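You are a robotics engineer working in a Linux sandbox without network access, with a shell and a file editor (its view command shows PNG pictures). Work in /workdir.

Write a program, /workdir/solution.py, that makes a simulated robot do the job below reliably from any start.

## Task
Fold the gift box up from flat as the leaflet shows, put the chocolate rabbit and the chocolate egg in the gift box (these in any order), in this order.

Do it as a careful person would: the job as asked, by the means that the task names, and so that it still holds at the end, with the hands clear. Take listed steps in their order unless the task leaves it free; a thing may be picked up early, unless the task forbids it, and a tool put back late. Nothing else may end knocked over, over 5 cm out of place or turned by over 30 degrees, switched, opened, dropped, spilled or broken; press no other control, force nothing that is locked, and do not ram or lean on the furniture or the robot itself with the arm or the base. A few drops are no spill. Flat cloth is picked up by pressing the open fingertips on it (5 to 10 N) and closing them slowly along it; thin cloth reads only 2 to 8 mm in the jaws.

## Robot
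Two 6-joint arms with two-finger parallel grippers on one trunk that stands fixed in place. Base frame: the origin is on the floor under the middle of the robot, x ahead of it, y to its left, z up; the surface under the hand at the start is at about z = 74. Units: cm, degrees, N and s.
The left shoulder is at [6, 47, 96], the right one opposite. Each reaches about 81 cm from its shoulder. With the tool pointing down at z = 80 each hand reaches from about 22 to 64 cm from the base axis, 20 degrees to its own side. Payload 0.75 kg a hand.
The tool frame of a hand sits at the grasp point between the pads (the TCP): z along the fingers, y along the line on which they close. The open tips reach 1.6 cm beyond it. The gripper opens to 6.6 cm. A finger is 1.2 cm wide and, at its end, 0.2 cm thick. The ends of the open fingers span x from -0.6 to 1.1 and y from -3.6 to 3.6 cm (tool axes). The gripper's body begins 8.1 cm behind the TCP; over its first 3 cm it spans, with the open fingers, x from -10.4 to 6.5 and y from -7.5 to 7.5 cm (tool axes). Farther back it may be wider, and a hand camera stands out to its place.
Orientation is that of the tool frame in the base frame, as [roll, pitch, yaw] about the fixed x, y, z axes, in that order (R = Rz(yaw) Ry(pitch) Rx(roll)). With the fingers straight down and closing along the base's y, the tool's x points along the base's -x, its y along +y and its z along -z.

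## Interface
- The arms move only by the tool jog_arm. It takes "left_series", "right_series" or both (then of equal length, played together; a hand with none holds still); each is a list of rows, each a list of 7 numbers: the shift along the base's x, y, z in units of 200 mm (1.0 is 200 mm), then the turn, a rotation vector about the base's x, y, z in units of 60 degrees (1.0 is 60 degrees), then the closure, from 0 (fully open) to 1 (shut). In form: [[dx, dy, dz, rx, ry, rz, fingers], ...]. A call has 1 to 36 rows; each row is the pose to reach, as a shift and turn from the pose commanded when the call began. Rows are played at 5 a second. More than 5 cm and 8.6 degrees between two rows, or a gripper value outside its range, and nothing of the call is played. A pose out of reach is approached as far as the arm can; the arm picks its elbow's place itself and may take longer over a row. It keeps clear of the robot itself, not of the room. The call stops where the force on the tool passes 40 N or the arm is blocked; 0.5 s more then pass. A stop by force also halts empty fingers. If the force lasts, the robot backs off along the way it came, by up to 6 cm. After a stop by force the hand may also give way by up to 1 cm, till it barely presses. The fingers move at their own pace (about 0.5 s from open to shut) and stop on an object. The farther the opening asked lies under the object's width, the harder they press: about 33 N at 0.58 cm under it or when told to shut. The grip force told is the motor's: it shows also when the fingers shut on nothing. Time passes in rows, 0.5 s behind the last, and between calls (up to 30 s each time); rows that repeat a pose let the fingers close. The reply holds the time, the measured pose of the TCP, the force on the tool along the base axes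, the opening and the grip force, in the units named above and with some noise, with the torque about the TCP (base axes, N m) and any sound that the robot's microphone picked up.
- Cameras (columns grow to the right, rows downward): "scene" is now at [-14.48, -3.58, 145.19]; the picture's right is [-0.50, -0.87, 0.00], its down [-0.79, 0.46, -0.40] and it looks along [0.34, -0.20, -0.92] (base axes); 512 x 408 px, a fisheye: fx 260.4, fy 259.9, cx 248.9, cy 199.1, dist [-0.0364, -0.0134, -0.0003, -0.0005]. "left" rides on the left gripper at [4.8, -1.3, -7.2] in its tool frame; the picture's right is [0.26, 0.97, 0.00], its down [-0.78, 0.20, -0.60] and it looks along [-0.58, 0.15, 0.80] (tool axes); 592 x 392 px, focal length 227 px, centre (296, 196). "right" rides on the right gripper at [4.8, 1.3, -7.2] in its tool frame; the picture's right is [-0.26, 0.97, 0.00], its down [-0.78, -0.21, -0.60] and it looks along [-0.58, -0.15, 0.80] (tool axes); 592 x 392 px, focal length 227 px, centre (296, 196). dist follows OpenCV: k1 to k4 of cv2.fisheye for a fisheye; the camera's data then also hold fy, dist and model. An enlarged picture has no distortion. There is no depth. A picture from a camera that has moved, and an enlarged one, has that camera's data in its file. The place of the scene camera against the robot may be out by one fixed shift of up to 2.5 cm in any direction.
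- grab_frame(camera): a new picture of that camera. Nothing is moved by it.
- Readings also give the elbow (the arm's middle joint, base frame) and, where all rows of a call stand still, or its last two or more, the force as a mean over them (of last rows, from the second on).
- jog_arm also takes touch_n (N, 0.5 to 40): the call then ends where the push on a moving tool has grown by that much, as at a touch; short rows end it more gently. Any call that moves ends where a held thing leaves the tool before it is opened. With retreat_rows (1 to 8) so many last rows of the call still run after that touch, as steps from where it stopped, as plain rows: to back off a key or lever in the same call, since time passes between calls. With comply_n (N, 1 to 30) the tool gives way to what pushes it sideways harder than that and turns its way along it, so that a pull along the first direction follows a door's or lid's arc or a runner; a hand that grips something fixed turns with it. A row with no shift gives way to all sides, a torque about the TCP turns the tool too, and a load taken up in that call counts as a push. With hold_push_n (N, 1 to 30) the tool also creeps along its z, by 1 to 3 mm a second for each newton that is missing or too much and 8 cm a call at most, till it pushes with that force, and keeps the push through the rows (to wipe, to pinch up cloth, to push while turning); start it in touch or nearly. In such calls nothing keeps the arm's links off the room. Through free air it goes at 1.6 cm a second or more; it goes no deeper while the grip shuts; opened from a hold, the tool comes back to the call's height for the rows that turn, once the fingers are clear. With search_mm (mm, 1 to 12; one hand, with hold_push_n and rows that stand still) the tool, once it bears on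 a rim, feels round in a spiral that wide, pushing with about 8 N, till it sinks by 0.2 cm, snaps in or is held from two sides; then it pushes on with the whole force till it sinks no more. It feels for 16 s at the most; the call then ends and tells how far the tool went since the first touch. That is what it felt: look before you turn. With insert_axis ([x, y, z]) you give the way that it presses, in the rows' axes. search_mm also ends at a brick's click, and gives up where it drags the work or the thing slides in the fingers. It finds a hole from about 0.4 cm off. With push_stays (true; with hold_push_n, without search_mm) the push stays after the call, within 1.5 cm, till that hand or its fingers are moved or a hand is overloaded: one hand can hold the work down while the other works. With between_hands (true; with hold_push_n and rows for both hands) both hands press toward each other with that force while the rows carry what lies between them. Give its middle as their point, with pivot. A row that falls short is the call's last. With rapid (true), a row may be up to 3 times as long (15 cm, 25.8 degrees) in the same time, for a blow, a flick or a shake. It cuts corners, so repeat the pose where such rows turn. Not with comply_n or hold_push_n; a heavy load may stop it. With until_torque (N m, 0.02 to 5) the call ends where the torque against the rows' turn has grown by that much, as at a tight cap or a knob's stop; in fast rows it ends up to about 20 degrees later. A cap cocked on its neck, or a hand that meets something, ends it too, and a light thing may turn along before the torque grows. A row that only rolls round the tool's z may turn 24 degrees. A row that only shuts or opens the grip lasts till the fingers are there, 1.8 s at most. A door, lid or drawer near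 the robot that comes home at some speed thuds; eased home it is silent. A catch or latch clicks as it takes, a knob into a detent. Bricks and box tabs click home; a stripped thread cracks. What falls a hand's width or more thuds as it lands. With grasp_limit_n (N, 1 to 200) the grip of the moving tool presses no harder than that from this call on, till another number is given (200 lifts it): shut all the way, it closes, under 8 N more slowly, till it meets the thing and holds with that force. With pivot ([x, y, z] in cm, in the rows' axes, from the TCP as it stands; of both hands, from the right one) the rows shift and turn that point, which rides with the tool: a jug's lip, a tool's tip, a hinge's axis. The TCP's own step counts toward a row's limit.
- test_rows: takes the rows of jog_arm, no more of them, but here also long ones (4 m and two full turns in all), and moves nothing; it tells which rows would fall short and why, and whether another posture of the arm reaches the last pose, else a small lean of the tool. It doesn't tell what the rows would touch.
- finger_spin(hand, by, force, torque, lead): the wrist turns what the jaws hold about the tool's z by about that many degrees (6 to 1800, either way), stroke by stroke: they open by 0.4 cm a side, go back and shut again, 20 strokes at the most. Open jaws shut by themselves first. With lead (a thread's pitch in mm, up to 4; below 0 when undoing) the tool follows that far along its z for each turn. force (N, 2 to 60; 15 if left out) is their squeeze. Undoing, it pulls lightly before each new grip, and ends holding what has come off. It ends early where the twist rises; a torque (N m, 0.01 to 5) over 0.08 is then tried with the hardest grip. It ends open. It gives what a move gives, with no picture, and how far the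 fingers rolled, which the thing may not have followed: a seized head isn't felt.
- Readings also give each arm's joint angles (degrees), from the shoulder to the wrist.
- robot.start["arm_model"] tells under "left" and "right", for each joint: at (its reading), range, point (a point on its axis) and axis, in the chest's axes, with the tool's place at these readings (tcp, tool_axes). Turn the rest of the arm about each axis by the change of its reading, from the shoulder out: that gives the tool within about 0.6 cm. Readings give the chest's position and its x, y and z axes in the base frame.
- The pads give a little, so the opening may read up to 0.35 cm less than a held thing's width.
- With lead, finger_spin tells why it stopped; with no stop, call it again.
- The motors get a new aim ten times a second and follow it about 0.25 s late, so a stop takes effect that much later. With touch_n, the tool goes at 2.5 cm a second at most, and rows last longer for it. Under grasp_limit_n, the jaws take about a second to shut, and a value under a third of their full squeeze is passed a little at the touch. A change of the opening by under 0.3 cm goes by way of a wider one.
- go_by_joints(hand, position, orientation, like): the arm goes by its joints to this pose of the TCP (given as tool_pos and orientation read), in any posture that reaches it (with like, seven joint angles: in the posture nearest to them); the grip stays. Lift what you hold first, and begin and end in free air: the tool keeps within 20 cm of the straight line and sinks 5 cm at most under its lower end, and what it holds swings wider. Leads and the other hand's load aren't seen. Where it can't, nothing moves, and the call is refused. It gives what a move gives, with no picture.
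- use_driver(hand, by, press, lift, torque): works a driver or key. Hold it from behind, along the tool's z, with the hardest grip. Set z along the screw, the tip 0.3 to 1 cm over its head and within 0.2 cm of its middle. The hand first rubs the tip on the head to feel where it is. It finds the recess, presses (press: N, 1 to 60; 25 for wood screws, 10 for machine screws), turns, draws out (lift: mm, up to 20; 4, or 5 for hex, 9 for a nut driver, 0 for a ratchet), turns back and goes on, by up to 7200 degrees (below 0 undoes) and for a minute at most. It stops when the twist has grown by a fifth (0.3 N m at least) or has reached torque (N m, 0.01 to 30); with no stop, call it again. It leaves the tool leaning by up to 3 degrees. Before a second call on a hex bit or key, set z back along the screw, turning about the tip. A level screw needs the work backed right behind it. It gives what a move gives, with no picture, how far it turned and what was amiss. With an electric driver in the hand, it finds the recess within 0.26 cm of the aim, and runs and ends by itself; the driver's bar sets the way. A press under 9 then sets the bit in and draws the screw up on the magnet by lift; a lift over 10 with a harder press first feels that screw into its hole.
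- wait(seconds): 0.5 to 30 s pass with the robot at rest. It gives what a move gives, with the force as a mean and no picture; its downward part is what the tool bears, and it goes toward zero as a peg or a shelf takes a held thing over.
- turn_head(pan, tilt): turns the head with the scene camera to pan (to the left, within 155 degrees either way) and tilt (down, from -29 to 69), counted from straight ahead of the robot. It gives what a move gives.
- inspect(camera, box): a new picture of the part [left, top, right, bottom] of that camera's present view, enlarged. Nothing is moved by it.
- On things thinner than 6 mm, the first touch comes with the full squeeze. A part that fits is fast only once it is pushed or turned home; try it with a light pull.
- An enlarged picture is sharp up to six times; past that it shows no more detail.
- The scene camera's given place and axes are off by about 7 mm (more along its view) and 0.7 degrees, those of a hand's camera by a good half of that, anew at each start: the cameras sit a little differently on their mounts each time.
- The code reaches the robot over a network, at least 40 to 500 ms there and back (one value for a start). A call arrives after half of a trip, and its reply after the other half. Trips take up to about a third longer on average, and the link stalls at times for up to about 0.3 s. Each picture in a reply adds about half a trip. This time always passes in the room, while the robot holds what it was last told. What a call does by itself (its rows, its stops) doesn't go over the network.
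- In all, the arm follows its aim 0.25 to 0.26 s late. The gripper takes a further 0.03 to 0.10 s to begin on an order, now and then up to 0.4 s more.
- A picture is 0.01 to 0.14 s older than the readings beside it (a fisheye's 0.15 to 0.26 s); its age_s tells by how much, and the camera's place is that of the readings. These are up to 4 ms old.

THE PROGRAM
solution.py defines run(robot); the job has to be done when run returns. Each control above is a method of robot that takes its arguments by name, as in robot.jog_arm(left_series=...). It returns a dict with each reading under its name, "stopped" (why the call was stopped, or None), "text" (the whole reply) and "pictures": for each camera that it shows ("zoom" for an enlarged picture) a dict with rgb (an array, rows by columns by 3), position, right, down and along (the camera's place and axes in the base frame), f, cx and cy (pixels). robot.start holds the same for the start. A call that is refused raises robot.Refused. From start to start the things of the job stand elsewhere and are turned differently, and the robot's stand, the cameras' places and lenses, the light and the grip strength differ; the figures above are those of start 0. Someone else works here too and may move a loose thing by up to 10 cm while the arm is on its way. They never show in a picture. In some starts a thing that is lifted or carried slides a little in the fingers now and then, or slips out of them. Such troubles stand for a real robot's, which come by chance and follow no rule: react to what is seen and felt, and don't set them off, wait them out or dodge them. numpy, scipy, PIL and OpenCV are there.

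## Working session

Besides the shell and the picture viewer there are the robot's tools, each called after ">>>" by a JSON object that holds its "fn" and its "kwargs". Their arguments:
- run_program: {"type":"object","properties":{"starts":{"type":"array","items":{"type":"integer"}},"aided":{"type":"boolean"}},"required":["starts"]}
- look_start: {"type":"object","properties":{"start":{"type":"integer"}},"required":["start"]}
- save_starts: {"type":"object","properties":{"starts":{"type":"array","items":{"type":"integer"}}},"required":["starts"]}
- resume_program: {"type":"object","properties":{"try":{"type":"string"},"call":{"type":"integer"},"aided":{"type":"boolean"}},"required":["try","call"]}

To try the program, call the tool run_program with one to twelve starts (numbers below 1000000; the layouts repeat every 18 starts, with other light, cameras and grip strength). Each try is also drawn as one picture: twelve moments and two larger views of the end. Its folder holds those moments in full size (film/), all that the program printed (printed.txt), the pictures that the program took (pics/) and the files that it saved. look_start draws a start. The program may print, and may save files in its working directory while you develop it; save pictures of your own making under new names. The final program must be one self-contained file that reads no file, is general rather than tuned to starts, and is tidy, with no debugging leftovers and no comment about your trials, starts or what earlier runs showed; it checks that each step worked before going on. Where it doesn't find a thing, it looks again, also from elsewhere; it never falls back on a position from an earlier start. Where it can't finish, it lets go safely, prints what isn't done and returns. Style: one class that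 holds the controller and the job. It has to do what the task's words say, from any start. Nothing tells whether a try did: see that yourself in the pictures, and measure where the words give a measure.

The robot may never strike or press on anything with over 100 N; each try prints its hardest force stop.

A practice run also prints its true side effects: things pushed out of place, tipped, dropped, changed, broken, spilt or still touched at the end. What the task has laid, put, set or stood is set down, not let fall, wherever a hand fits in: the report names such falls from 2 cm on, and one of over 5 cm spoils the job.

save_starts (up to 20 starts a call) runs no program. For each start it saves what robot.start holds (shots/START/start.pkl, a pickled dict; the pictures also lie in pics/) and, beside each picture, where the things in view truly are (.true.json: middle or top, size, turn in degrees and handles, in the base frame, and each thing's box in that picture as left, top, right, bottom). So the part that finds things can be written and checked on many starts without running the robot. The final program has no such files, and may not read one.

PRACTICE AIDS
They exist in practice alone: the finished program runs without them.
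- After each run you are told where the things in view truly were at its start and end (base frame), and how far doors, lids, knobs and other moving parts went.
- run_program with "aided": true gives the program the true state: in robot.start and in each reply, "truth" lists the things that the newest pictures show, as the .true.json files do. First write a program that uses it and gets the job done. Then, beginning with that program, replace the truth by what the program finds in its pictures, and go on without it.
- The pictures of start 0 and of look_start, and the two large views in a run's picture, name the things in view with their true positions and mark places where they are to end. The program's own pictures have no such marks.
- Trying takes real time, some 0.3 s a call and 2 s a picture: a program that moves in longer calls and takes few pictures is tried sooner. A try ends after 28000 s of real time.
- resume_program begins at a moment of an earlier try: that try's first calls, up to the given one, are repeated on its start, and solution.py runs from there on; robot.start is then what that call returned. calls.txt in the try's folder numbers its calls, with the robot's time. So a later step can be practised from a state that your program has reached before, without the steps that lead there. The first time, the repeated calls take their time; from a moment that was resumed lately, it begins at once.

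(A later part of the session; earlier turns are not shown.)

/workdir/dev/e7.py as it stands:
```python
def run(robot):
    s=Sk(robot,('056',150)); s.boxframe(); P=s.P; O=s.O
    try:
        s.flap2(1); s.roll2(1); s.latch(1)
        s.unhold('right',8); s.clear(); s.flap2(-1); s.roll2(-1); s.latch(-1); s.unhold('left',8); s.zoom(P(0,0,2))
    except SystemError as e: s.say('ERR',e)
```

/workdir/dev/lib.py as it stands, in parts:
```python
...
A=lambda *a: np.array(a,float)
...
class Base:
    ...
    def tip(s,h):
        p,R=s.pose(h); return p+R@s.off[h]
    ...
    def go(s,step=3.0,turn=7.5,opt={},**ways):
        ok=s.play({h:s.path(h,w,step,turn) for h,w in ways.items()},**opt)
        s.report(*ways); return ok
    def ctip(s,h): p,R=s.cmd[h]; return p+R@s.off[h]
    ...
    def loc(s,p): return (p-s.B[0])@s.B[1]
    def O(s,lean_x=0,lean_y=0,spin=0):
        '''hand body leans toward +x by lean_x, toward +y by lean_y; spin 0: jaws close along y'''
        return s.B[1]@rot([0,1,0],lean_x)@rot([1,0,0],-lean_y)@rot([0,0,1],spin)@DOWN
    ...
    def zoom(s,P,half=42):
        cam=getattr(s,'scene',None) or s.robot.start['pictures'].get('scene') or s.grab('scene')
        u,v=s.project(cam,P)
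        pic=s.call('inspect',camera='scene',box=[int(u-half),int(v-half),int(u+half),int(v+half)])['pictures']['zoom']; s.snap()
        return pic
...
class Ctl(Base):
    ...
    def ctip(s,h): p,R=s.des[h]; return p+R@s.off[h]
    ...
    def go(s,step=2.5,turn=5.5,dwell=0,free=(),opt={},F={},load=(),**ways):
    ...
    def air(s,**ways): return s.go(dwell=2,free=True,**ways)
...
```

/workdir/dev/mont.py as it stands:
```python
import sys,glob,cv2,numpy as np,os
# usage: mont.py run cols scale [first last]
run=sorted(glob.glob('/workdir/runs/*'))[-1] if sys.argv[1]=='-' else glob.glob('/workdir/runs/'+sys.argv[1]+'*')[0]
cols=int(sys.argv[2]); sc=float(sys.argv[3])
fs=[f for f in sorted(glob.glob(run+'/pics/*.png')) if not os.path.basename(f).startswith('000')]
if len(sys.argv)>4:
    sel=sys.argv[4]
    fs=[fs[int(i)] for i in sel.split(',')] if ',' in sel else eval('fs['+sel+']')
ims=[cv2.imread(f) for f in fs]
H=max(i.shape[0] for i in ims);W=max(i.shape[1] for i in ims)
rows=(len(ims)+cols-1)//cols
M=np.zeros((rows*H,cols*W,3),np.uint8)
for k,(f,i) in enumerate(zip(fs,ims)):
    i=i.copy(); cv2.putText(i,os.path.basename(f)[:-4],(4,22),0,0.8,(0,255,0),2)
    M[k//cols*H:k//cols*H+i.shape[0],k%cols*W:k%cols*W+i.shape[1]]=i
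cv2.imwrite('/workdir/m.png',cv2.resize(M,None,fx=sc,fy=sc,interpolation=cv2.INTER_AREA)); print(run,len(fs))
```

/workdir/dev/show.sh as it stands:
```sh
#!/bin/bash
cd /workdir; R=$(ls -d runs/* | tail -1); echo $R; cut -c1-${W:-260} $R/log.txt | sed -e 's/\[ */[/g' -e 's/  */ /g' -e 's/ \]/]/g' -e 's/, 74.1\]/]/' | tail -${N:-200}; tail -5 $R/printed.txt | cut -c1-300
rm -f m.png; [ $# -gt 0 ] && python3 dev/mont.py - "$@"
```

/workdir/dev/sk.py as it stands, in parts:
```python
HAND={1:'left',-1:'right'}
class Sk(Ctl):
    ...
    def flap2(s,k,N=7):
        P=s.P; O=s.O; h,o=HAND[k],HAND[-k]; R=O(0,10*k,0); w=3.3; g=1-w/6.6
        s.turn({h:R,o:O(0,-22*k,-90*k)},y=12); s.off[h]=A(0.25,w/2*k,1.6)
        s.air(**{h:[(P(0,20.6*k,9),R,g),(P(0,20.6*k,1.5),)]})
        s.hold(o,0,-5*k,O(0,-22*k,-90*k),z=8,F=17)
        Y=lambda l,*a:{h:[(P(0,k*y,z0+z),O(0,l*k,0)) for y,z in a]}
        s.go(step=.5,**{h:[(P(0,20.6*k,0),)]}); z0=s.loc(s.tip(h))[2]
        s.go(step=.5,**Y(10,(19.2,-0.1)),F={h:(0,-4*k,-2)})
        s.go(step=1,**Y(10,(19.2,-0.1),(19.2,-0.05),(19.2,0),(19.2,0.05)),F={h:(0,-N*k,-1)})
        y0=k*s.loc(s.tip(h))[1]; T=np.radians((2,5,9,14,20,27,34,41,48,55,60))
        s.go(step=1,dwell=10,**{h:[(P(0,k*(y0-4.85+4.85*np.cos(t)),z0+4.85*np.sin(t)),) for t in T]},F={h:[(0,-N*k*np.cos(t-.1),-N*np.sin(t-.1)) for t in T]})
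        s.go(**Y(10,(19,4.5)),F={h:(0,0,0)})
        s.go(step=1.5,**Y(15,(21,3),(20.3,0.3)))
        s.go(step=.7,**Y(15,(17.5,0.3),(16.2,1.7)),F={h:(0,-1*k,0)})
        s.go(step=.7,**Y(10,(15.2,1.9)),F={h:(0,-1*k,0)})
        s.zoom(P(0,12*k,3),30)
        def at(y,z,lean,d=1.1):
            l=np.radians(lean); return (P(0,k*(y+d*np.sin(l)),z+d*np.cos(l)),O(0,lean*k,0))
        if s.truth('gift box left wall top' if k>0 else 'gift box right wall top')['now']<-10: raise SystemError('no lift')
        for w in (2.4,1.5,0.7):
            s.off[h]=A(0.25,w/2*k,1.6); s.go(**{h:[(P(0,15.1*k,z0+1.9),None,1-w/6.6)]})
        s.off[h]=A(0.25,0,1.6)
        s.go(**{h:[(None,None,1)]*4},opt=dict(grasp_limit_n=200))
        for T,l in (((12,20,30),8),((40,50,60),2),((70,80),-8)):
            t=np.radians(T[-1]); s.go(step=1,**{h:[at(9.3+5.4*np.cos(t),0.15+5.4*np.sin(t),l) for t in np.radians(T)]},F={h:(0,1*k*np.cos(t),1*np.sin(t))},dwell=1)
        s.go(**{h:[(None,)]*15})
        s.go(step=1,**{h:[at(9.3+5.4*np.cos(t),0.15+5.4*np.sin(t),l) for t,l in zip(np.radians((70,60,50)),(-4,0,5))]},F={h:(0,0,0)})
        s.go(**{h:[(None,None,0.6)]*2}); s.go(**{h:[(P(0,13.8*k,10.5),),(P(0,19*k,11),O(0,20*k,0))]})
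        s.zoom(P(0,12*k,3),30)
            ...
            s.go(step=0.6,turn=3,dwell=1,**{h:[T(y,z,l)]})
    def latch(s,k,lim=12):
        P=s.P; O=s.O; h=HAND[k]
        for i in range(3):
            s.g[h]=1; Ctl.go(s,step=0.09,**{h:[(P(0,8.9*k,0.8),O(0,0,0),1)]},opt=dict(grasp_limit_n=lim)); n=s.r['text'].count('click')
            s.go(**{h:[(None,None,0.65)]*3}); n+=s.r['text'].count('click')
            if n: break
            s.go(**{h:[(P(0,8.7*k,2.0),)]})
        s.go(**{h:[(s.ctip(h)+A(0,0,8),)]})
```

```bash
cd /workdir
python3 - <<'E'
t=open('dev/sk.py').read()
a=t.index("        for T,l in (((12,20,30),8)"); b=t.index("    def latch")
t=t[:a]+'''        def on(th,lean,r):
            t,l=np.radians((th,lean)); return (P(0,k*(9.3+4.85*np.cos(t)+r*np.sin(l)),0.15+4.85*np.sin(t)+r*np.cos(l)),O(0,lean*k,0))
        s.go(turn=4,**{h:[on(0,0,1.7)]},F={h:(0,-5*k,-3)},dwell=1)
        s.go(turn=4,**{h:[on(0,-25,1.7)]},F={h:(0,-6*k,-1)},dwell=15)
        r=np.clip(np.linalg.norm((s.loc(s.tip(h))*A(0,k,1)-A(0,14.15,0.15))),1.2,2.5)
        s.go(step=1,**{h:[on(t,-22,r) for t in (10,20,30,40,50,60,68)]},F={h:(0,-2*k,0)},dwell=15)
        s.go(step=1,**{h:[on(t,l,r) for t,l in ((55,-15),(42,-8))]},F={h:(0,0,0)})
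        s.go(**{h:[(None,None,0.6)]*2}); s.go(**{h:[(P(0,12.5*k,10.5),),(P(0,18*k,11),O(0,20*k,0))]})
        s.zoom(P(0,12*k,3),30)
    def roll2(s,k):
        P=s.P; O=s.O; h,o=HAND[k],HAND[-k]
        s.off[h]=A(0.25,0,1.6)
        def Q(y,z,lean,w):
            l=np.radians(lean); return (P(0,k*(y+w/2*np.cos(l)),z-w/2*np.sin(l)),O(0,lean*k,0),1-w/6.6)
        def T(y,z,lean,yo=9.6): return Q(y,z,lean,(yo-y)/np.cos(np.radians(lean)))
        s.air(**{h:[Q(16.5,9,42,2.8),Q(15.5,6.1,42,2.8)]})
        for y,z in ((11,6.1),(9,6.1),(7.5,5.9)): s.go(step=1,dwell=1,**{h:[Q(y,z,42,2.8)]})
        s.go(step=.5,**{h:[Q(7.5,5.1,42,2.8)]},F={h:(0,0,-7)},dwell=3)
        s.zoom(P(0,9*k,4),30)
        s.go(step=.6,turn=3,**{h:[T(6.7,4.7,36),T(6.0,4.3,28)]},F={h:(0,0,-3)},dwell=1)
        for y,z,l in ((5.6,3.3,20),(5.9,2.4,15),(6.5,1.7,10),(7.1,1.5,5)):
            s.go(step=0.6,turn=3,dwell=1,**{h:[T(y,z,l)]},F={h:(0,0,-2)})
'''+t[b:]
t=t.replace("""            if n: break
            s.go(**{h:[(P(0,8.7*k,2.0),)]})
        s.go(**{h:[(s.ctip(h)+A(0,0,8),)]})""","""            if n: break
            s.go(**{h:[(P(0,8.7*k,2.0),)]},F={h:(0,0,0)})
        else: raise SystemError('no click')
        s.go(**{h:[(s.ctip(h)+A(0,0,8),)]},F={h:(0,0,0)})""")
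open('dev/sk.py','w').write(t)
E
cat dev/lib.py dev/sk.py dev/e7.py > solution.py
```

```text
(no output)
```

>>> {"fn": "resume_program", "kwargs": {"try": "056_start0", "call": 150, "aided": true}}

```text
start 0: the program ran to its end; ended at 435 s after 33 calls; force stops 1, the hardest at 42 N; side effects: favour is still touched; favour left roll is still touched; favour right front ear is still touched; picture: runs/059_start0/film.png
truly, at the start (base frame, cm): gift box middle [39.7, -4.1, 74.1], turned -96.0 degrees; chocolate rabbit middle [58.6, 19.6, 77.9], turned 77.0 degrees; gift box inside top [40.1, -4.1, 74.3], turned -96.0 degrees; chocolate egg middle [34.7, -43.0, 75.5], turned 110.0 degrees; gift box left front ear middle [32.5, 8.4, 74.1], turned to 0.0 degrees (shut 90.0, open 0.0); gift box left wall top middle [41.2, 10.3, 74.1], turned to 0.0 degrees (shut 90.0, open 0.0); gift box left outer wall middle [40.9, 7.6, 74.1], turned to 0.0 degrees (shut 90.0, open 0.0); gift box left inner wall middle [41.5, 13.0, 74.1], turned to 0.0 degrees (shut 90.0, open 0.0); gift box right inner wall middle [37.8, -21.1, 74.1], turned to 0.0 degrees (shut 90.0, open 0.0); gift box right wall top middle [38.1, -18.5, 74.1], turned to 0.0 degrees (shut 90.0, open 0.0); gift box front wall middle [31.1, -3.2, 74.1], turned to 0.0 degrees (shut 90.0, open 0.0); gift box right back ear middle [46.8, -16.6, 74.1], turned to 0.0 degrees (shut 90.0, open 0.0); gift box left back ear middle [49.3, 6.7, 74.1], turned to 0.0 degrees (shut 90.0, open 0.0); gift box right outer wall middle [38.4, -15.7, 74.1], turned to 0.0 degrees (shut 90.0, open 0.0); gift box right front ear middle [30.0, -14.8, 74.1], turned to 0.0 degrees (shut 90.0, open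 0.0); gift box back wall middle [48.2, -5.0, 74.1], turned to -0.0 degrees (shut 90.0, open 0.0)
truly, at the end (base frame, cm): gift box middle [37.6, 4.2, 74.1], turned -87.0 degrees; chocolate rabbit middle [58.6, 19.6, 77.9], turned 77.0 degrees; gift box inside top [38.0, 4.2, 74.3], turned -87.0 degrees; chocolate egg middle [34.7, -43.0, 75.5], turned 110.0 degrees; gift box left wall top middle [37.1, 12.5, 79.1], turned to 47.2 degrees (shut 90.0, open 0.0); gift box left inner wall middle [37.3, 10.0, 79.8], turned to 22.2 degrees (shut 90.0, open 0.0); gift box left outer wall middle [37.1, 13.2, 76.5], turned to 98.2 degrees (shut 90.0, open 0.0); gift box right front ear middle [33.9, -5.3, 77.0], turned to 83.3 degrees (shut 90.0, open 0.0); gift box left back ear middle [41.9, 11.7, 76.9], turned to 128.6 degrees (shut 90.0, open 0.0); gift box right back ear middle [42.4, -5.4, 77.0], turned to 71.8 degrees (shut 90.0, open 0.0); gift box right outer wall middle [38.2, -7.6, 74.2], turned to 0.4 degrees (shut 90.0, open 0.0); gift box left front ear middle [32.4, 11.1, 76.9], turned to 131.2 degrees (shut 90.0, open 0.0); gift box front wall middle [30.8, 3.8, 76.5], turned to 74.9 degrees (shut 90.0, open 0.0); gift box back wall middle [44.4, 4.5, 76.5], turned to 74.0 degrees (shut 90.0, open 0.0); gift box right wall top middle [38.3, -10.3, 74.2], turned to 0.5 degrees (shut 90.0, open 0.0); gift box right inner wall middle [38.4, -13.0, 74.2], turned to -0.0 degrees (shut 90.0, open 0.0)
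truly, parts that move: gift box left front ear turns from 90 (shut) to 0 (open) degrees: 0 at the start, 0 to 145.7 on the way, 131.2 at the end; gift box left wall top turns from 90 (shut) to 0 (open) degrees: 0 at the start, 0 to 89.4 on the way, 47.2 at the end; gift box left outer wall turns from 90 (shut) to 0 (open) degrees: 0 at the start, 0 to 99 on the way, 98.2 at the end; gift box left inner wall turns from 90 (shut) to 0 (open) degrees: 0 at the start, 0 to 44.7 on the way, 22.2 at the end; gift box right inner wall turns from 90 (shut) to 0 (open) degrees: 0 at the start, 0 to 0 on the way, -0 at the end; gift box right wall top turns from 90 (shut) to 0 (open) degrees: 0 at the start, 0 to 0.6 on the way, 0.5 at the end; gift box front wall turns from 90 (shut) to 0 (open) degrees: 0 at the start, 0 to 83.5 on the way, 74.9 at the end; gift box right back ear turns from 90 (shut) to 0 (open) degrees: 0 at the start, 0 to 71.8 on the way, 71.8 at the end
```

```bash
cd /workdir; W=200 N=200 dev/show.sh | grep -E "=|ERR|STOP|gap|lick|slip"
```

```text
#151 l [0.1 11.8 11.] e[0.1 -0.2 -0.] F[-10. 12. -0.] w4.5 r [0.1 -12.1 11.3] e[0.1 -0.1 0.3] F[14. 12. -4.] w0.0 box[37.4, 4.3]-87.0,0 BW=81 FW=84 LFE=87
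#160 l [0.1 17. 4.3] e[0.1 0.2 0.1] F[-0. 7. -5.] w3.4 box[37.5, 4.3]-87.0,0 LIW=37 LWT=23
#161 l [0.2 19. 4.6] e[0.2 -0. 0.1] F[12. -10. -7.] w3.3 LIW=15 LWT=7
#163 l [0.3 16.3 1.8] e[0.3 0.1 0.1] F[-1. 4. -10.] w3.3 LIW=29 LOW=8 LWT=18
#164 l [0.2 15.4 1.9] e[0.2 0.2 0.] F[-11. 14. 4.] w3.3 LIW=36 LOW=10 LWT=22
#166 l [0.2 15.2 1.9] e[0.2 0.1 0.] F[12. -11. -8.] w2.4 LBE=70 LOW=12
#167 l [0.2 15.2 1.9] e[0.2 0.1 -0.] F[12. -10. -8.] w1.5 LIW=33
#168 l [0.1 15.1 2.] e[0.1 -0. 0.1] F[12. -11. -3.] w0.7 LOW=15
#169 l [0.1 14.6 2.1] e[0.1 -0.2 0.2] F[12. -13. -3.] w0.2 LIW=41
#170 l [0.1 14.5 1.6] e[0.1 0.3 -0.2] F[-11. 20. 6.] w0.2 LIW=45 LOW=7 LWT=38
#171 l [0.2 13.7 1.6] e[0.2 0.2 -0.1] F[-4. 15. 7.] w0.2 box[37.6, 4.2]-87.0,0 LBE=74 LIW=22 LOW=5 LWT=89
#172 l [0. 10.2 5.9] e[0. -0.3 -0.2] F[-2. 7. -1.] w0.2 box[37.5, 4.2, 74.2]-87.0,0 BW=78 LBE=85 LIW=12 LOW=73 LWT=27
#173 l [-0.2 12.6 4.8] e[-0.2 -0.1 -0.1] F[13. -19. -11.] w0.2 box[37.4, 4.3, 74.2]-86.0,0 LIW=20 LOW=45 LWT=33
#174 l [-0. 12.7 5.] e[-0. 0. 0.1] F[8. -11. -8.] w2.6 box[37.4, 4.3]-86.0,0 LOW=38 LWT=38
#178 l [0. 12.1 5.2] e[0. 0.1 0.] F[-9. 7. 7.] w2.8 LIW=23 LOW=47 LWT=59
#179 l [0.1 10.1 5.4] e[0.1 0. 0.3] F[-11. 14. 14.] w2.8 LOW=66 LWT=56
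#180 l [0.1 8.1 5.9] e[0.1 -0.5 1.] F[-12. 12. 17.] w2.7 box[37.4, 4.2]-86.0,0 LBE=97 LFE=104 LOW=92 LWT=47
#181 l [0.2 7.5 5.8] e[0.2 -1. 1.7] F[-13. 10. 31.] w2.6 BW=76 FW=77 LBE=142 LFE=146 LOW=99
STOP stopped in row 2 (left hand): the force on the tool passed its limit at 42 N (the readings are from after the stop); the commanded pose is now the measured one []
#183 l [0.3 7.3 6.2] e[0. 0. 0.] F[1. 0. 2.] w3.1 box[37.5, 4.2]-87.0,0 LBE=138 LFE=141 stops so far: 1, the hardest at 42 N
ERR stopped
```

```bash
cd /workdir; ls; ls dev; wc -l dev/*.py
```

```text
dev
m0.png
m1.png
pics
runs
shots
solution.py
start0
e1.py
e2.py
e3.py
e4.py
e5.py
e6.py
e7.py
e8.py
id.py
id2.py
lib.py
mont.py
show.sh
sk.py
top.py
   14 dev/e1.py
   15 dev/e2.py
   15 dev/e3.py
   14 dev/e4.py
   15 dev/e5.py
   15 dev/e6.py
    6 dev/e7.py
   15 dev/e8.py
   33 dev/id.py
   30 dev/id2.py
  215 dev/lib.py
   16 dev/mont.py
  200 dev/sk.py
   21 dev/top.py
  624 total
```

```bash
cd /workdir; cat dev/lib.py
```

```text
import numpy as np, cv2, pickle
from scipy.spatial.transform import Rotation as Rot
np.set_printoptions(precision=1, suppress=True, linewidth=160)
A=lambda *a: np.array(a,float)
def unit(v): v=np.asarray(v,float); return v/np.linalg.norm(v)
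def rot(axis,deg): return Rot.from_rotvec(unit(axis)*np.radians(deg)).as_matrix()
def rv(R): return np.degrees(Rot.from_matrix(R).as_rotvec())
def frame(z,y):
    z=unit(z); y=np.asarray(y,float); y=unit(y-z*(y@z)); return np.column_stack([np.cross(y,z),y,z])
DOWN=np.diag([-1.,1,-1])
class Base:
    def __init__(s,robot):
        s.robot=robot; s.r=robot.start; s.log=open('log.txt','w')
        s.cmd={h:s.pose(h) for h in('left','right')}
        s.g={h:float(np.clip(1-s.r[h+'_grip_width']/6.6,0,1)) for h in s.cmd}
        s.B=(A(0,0,0),np.eye(3)); s.n=0; s.states={}; s.off={h:A(0,0,1.6) for h in s.cmd}
    def say(s,*a): print(*a,file=s.log); s.log.flush()
    def pose(s,h):
        return np.array(s.r[h+'_tool_pos']),Rot.from_euler('xyz',s.r[h+'_orientation'],degrees=True).as_matrix()
    def tip(s,h):
        p,R=s.pose(h); return p+R@s.off[h]
    def call(s,name,**k):
        r=getattr(s.robot,name)(**k); s.r={**s.r,**r}; s.n+=1
        return r
    def snap(s):
        s.states[s.n]=pickle.dumps((s.cmd,s.g,s.off,s.B)); pickle.dump(s.states,open('states.pkl','wb'))
    def restore(s,run,n):
        s.cmd,s.g,s.off,s.B=pickle.loads(pickle.load(open(f'/workdir/runs/{run}/states.pkl','rb'))[n]); s.n=n
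    def rows(s,h,poses):
        p0,R0=s.cmd[h]
        return [[*map(float,(p-p0)/20),*map(float,rv(R@R0.T)/60),float(g)] for p,R,g in poses]
    def play(s,paths,**opt):
        import re
        n=max(map(len,paths.values()))
        paths={h:list(P)+[P[-1]]*(n-len(P)) for h,P in paths.items()}
        i=0; again=0
        while i<n:
            part={h:P[i:i+36] for h,P in paths.items()}
            s.call('jog_arm',**{h+'_series':s.rows(h,P) for h,P in part.items()},**opt)
            if s.r['stopped'] and 'held thing' in s.r['stopped'] and again<4:
                again+=1; s.say('  (slip stop)')
                for h in s.cmd:
                    if h not in paths: paths[h]=[(*s.cmd[h],s.g[h])]*n
                    q=s.qm(h); s.cmd[h]=s.arm[h].fk(q+s.arm[h].sag(q)+BAND*A(0,0.35,0,0,0,0))[:2]
                i+=max(0,int(re.search(r'row (\d+)',s.r['stopped']).group(1))-2); continue
            for h,P in part.items():
                s.cmd[h]=P[-1][:2]; s.g[h]=P[-1][2]
            if s.r['stopped'] or 'short' in s.r['text']:
                s.say('STOP',s.r['stopped'],[l[:200] for l in s.r['text'].split('\n') if 'short' in l])
                for h in part: s.cmd[h]=s.pose(h)
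                s.snap(); return False
            s.snap(); i+=36
        return True
    def path(s,h,way,step=3.0,turn=7.5):
        """way: list of (tip, R or None, g or None) -> rows of TCP poses"""
        p,R=s.cmd[h]; t=p+R@s.off[h]; g=s.g[h]; out=[]
        for w in way:
            t1=t if w[0] is None else np.asarray(w[0],float); R1=R if len(w)<2 or w[1] is None else w[1]; g=g if len(w)<3 or w[2] is None else w[2]
            d=rv(R1@R.T); n=max(1,int(np.ceil(max(np.linalg.norm(t1-t)/step,np.linalg.norm(d)/turn))))
            for k in range(1,n+1):
                Rk=Rot.from_rotvec(np.radians(d)*k/n).as_matrix()@R
                out.append((t+(t1-t)*k/n-Rk@s.off[h],Rk,g))
            t,R=t1,R1
        return out
    def go(s,step=3.0,turn=7.5,opt={},**ways):
        ok=s.play({h:s.path(h,w,step,turn) for h,w in ways.items()},**opt)
        s.report(*ways); return ok
    def ctip(s,h): p,R=s.cmd[h]; return p+R@s.off[h]
    def report(s,*hands):
        t=f"#{s.n}"
        for h in hands:
            t+=f" {h[0]} {s.loc(s.tip(h))} e{(s.tip(h)-s.ctip(h))@s.B[1]} F{np.round(np.array(s.r[h+'_wrist_force'])@s.B[1])} w{s.r[h+'_grip_width']:.1f}"
        s.say(t,s.angles(),*[l[:160] for l in s.r['text'].split('\n') if not l.startswith(('left','right','chest','head','clock','truth','stopped')) and l.strip()])
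    def truth(s,name):
        for t in s.r.get('truth',[]):
            if t['name']==name: return t
    def angles(s):
        o=''
        for t in sorted(s.r.get('truth',[]),key=lambda t:t['name']):
            L=s.__dict__.setdefault('lasta',{})
            if 'now' in t and abs(t['now']-L.get(t['name'],0))>1.5: o+=' '+''.join(w[0] for w in t['name'].split()[2:]).upper()+f"={t['now']:.0f}"; L[t['name']]=t['now']
            if t['name']=='gift box':
                b=f" box{t['centre']}{t['yaw']},{t['tilt']}"
                if b!=getattr(s,'lastb',''): o+=b
                s.lastb=b
        return o
    def boxframe(s):
        c=np.array(s.truth('gift box')['centre']); 
        a,b=s.truth('gift box left inner wall'),s.truth('gift box right inner wall')
        yaw=np.radians(s.truth('gift box')['yaw']); U=A(np.cos(yaw),np.sin(yaw),0)
        if U[1]<0: U=-U
        c[2]=74.0
        V=A(U[1],-U[0],0); s.B=(c,np.column_stack([V,U,A(0,0,1)]))
    # box frame: x = toward back wall, y = toward left end, z = height over table
    def P(s,x,y,z): return s.B[0]+s.B[1]@A(x,y,z)
    def loc(s,p): return (p-s.B[0])@s.B[1]
    def O(s,lean_x=0,lean_y=0,spin=0):
        '''hand body leans toward +x by lean_x, toward +y by lean_y; spin 0: jaws close along y'''
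        return s.B[1]@rot([0,1,0],lean_x)@rot([1,0,0],-lean_y)@rot([0,0,1],spin)@DOWN
    def project(s,cam,P):
        d=np.asarray(P)-cam['position']; x,y,z=d@cam['right'],d@cam['down'],d@cam['along']
        if cam.get('model')=='fisheye':
            r=np.hypot(x,y); th=np.arctan2(r,z); k=cam['dist']; td=th*(1+k[0]*th**2+k[1]*th**4+k[2]*th**6+k[3]*th**8)
            return A(cam['cx']+cam['f']*td*x/r,cam['cy']+cam['fy']*td*y/r)
        return A(cam['cx']+cam['f']*x/z,cam['cy']+cam['f']*y/z)
    def grab(s,c):
        pic=s.call('grab_frame',camera=c)['pictures'][c]; s.snap()
        if c=='scene': s.scene=pic
        return pic
    def zoom(s,P,half=42):
        cam=getattr(s,'scene',None) or s.robot.start['pictures'].get('scene') or s.grab('scene')
        u,v=s.project(cam,P)
        pic=s.call('inspect',camera='scene',box=[int(u-half),int(v-half),int(u+half),int(v+half)])['pictures']['zoom']; s.snap()
        return pic
    def hz(s,h,c,P,half=45):
        u,v=s.project(c,P); u=np.clip(u,half,592-half); v=np.clip(v,half*0.7,392-half*0.7)
        pic=s.call('inspect',camera=h,box=[int(u-half),int(v-half*0.7),int(u+half),int(v+half*0.7)])['pictures']['zoom']; s.snap(); return pic
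class Arm:
    def __init__(s,m,chest):
        k=[0,1,3,4,5,6]
        s.q0=np.array(m['at'])[k]; s.pt=np.array(m['point'])[k]+chest; s.ax=np.array([unit(a) for a in np.array(m['axis'])[k]])
        s.tcp=np.array(m['tcp'])+chest; u,_,vt=np.linalg.svd(np.array(m['tool_axes']).T); s.R0=u@vt; s.range=np.array(m['range'])[k]
    def fk(s,q):
        R=np.eye(3); t=np.zeros(3); ax=[]; pt=[]
        for a,p,d in zip(s.ax,s.pt,q-s.q0):
            ax.append(R@a); pt.append(R@p+t); Rj=rot(a,d); t=R@(p-Rj@p)+t; R=R@Rj
        tcp=R@s.tcp+t; ax=np.array(ax)
        return tcp,R@s.R0,np.vstack([np.cross(ax,tcp-np.array(pt)).T*np.pi/180,ax.T])
    def ik(s,p,R,q):
        q=np.array(q,float)
        for _ in range(40):
            p1,R1,J=s.fk(q); e=np.r_[p-p1,rv(R@R1.T)]
            if np.abs(e).max()<1e-3: break
            d=np.linalg.solve(J.T@J+1e-5*np.eye(6),J.T@e); q+=d*min(1,20/np.abs(d).max())
        return q,np.abs(e).max()
    def sag(s,q):
        p,R,J=s.fk(q); lever=np.cross(J[3:].T,0.014*R[:,0]-0.155*R[:,2])[:,2]
        return (J[2]*0.573+lever)*A(0,3.24,0.72,8.0,3.7,0)
BAND=A(0.2,1.2,0.46,0.15,0.15,0.15)
KP=A(3.0,3.5,5.2,1.0,1.3,0.7)
K6=[0,1,3,4,5,6]
def hand_boxes(g):
    w=3.3*(1-g); B=[(-2.6,2.6,-7.6,7.6,-11.5,-7.0),(-10.6,-2.6,-2.3,2.3,-13,-8),(2.6,6.5,-2.6,2.6,-8.8,-5.8),(-2.8,2.8,-3,3,-22,-11)]
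    for z0,z1,a,t in((-7,-3,1.7,2.8),(-3,-0.7,1.3,1.9),(-0.7,1.6,0.9,1.0)): B+=[(-a,a,w,w+t,z0,z1),(-a,a,-w-t,-w,z0,z1)]
    return np.array(B).reshape(-1,3,2)
def hand_points(p,R,g):
    out=[]
    for b in hand_boxes(g):
        ax=[np.linspace(lo,hi,int((hi-lo)/1.6)+2) for lo,hi in b]; out.append(np.stack(np.meshgrid(*ax),-1).reshape(-1,3))
    return np.vstack(out)@R.T+p
def hand_gap(a,b):
    if np.linalg.norm(a[0]-b[0])>40: return 20.
    best=99
    for u,v in((a,b),(b,a)):
        X=((hand_points(*u)-v[0])@v[1])[:,None,:]; B=hand_boxes(v[2])
        d=np.maximum(B[:,:,0]-X,X-B[:,:,1]); best=min(best,(np.linalg.norm(np.maximum(d,0),axis=2)+np.minimum(d.max(2),0)).min())
    return best
class Ctl(Base):
    def __init__(s,robot,resume=None):
        Base.__init__(s,robot); s.X={}
        if resume:
            s.restore(*resume); return
        s.arm={h:Arm(s.r['arm_model'][h],np.array(s.r['chest position'])) for h in s.cmd}
        s.resync()
    def resync(s):
        s.X.pop('Fleft',0); s.X.pop('Fright',0)
        s.des={h:s.pose(h) for h in s.cmd}; s.qd={h:s.qm(h) for h in s.cmd}; s.st={h:A(0,0.35,0,0,0,0) for h in s.cmd}; s.bias={h:np.zeros(6) for h in s.cmd}
        s.cmd={h:s.arm[h].fk(s.qd[h]+s.arm[h].sag(s.qd[h])+BAND*s.st[h])[:2] for h in s.cmd}
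    KEEP='cmd g off B arm des qd st bias X'.split()
    def snap(s):
        d={k:getattr(s,k) for k in s.KEEP if k!='arm'}; d['arm']={h:a.__dict__ for h,a in s.arm.items()}; d['scene']={k:v for k,v in getattr(s,'scene',{}).items() if k!='rgb'}
        s.states[s.n]=pickle.dumps(d); pickle.dump(s.states,open('states.pkl','wb'))
    def restore(s,run,n):
        import glob
        s.states={k:v for k,v in pickle.load(open(glob.glob(f'/workdir/runs/{run}*')[0]+'/states.pkl','rb')).items() if k<=n}
        s.__dict__.update(pickle.loads(s.states[max(s.states)])); s.n=n
        for h,d in list(s.arm.items()): s.arm[h]=Arm.__new__(Arm); s.arm[h].__dict__=d
    def qm(s,h): return s.arm[h].ik(*s.pose(h),np.array(s.r[h+'_joint angles'])[K6])[0]
    def ctip(s,h): p,R=s.des[h]; return p+R@s.off[h]
    def plan(s,h,way,step,turn):
        keep=s.cmd[h]; s.cmd[h]=s.des[h]; out=s.path(h,way,step,turn); s.cmd[h]=keep; return out
    def comp(s,h,poses,F=None,load=False):
        arm=s.arm[h]; out=[]
        for i,(p,R,g) in enumerate(poses):
            q,e=arm.ik(p,R,s.qd[h])
            if e>0.05 or q[2]<3: s.say('UNREACHABLE',h,s.loc(p),q,e); raise SystemError('reach')
            s.st[h]=np.clip(s.st[h]+(q-s.qd[h])/0.08,-1,1); s.qd[h]=q; s.des[h]=(p,R)
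            J=arm.fk(q)[2]; Jt=J[:3]*0.573+np.cross(J[3:].T,R@s.off[h]/100).T
            d=Jt.T@s.X.get('F'+h,np.zeros(3))/KP if F is None else Jt.T@F[i]/KP
            if load: s.st[h]=np.clip(d/0.2,-1,1)
            out.append((*arm.fk(q+arm.sag(q)+BAND*s.st[h]+s.bias[h]+d)[:2],g))
        return out
    def go(s,step=2.5,turn=5.5,dwell=0,free=(),opt={},F={},load=(),**ways):
        paths={}; q0=dict(s.qd); PP={h:[(*s.des[h],s.g[h])] for h in s.des}
        for h,w in ways.items():
            P=s.plan(h,w,step,turn); PP[h]=P; P=P+P[-1:]*dwell
            F0=s.X.get('F'+h,np.zeros(3)); F1=A(*F[h])@s.B[1].T if h in F else F0
            FF=[F0+(F1-F0)*(i+1)/len(P) for i in range(len(P))] if F1.ndim==1 else [F1[min(i,len(F1)-1)] for i in range(len(P))]; s.X['F'+h]=FF[-1]
            paths[h]=s.comp(h,P,FF,h in load)
        n=max(map(len,PP.values())); gap=min(hand_gap(*[PP[h][min(i,len(PP[h])-1)] for h in('left','right')]) for i in range(n))
        if gap<0.8: s.say('   hand gap %.1f'%gap)
        ok=s.play(paths,**opt)
        if not ok: s.resync()
        for h in ways:
            if free is True or h in free:
                moved=(np.abs(s.st[h])>0.99)&((s.qd[h]-q0[h])*s.st[h]>0.4)
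                s.bias[h]=s.bias[h]+0.25*moved*np.clip(s.qd[h]-s.qm(h),-1,1)
        s.snap(); s.report(*ways)
        with open('data.pkl','ab') as f: pickle.dump((s.n,dict(s.cmd),dict(s.qd),dict(s.st),dict(s.bias),dict(s.off),{k:v for k,v in s.r.items() if k.startswith(('left','right'))}),f)
        return ok
    def air(s,**ways): return s.go(dwell=2,free=True,**ways)
    def here(s,h):
        s.des[h]=s.pose(h); s.qd[h]=s.qm(h)
    def push(s,h,F,rows=3):
        s.go(**{h:[(None,)]*rows},F={h:F},load=(h,))
```

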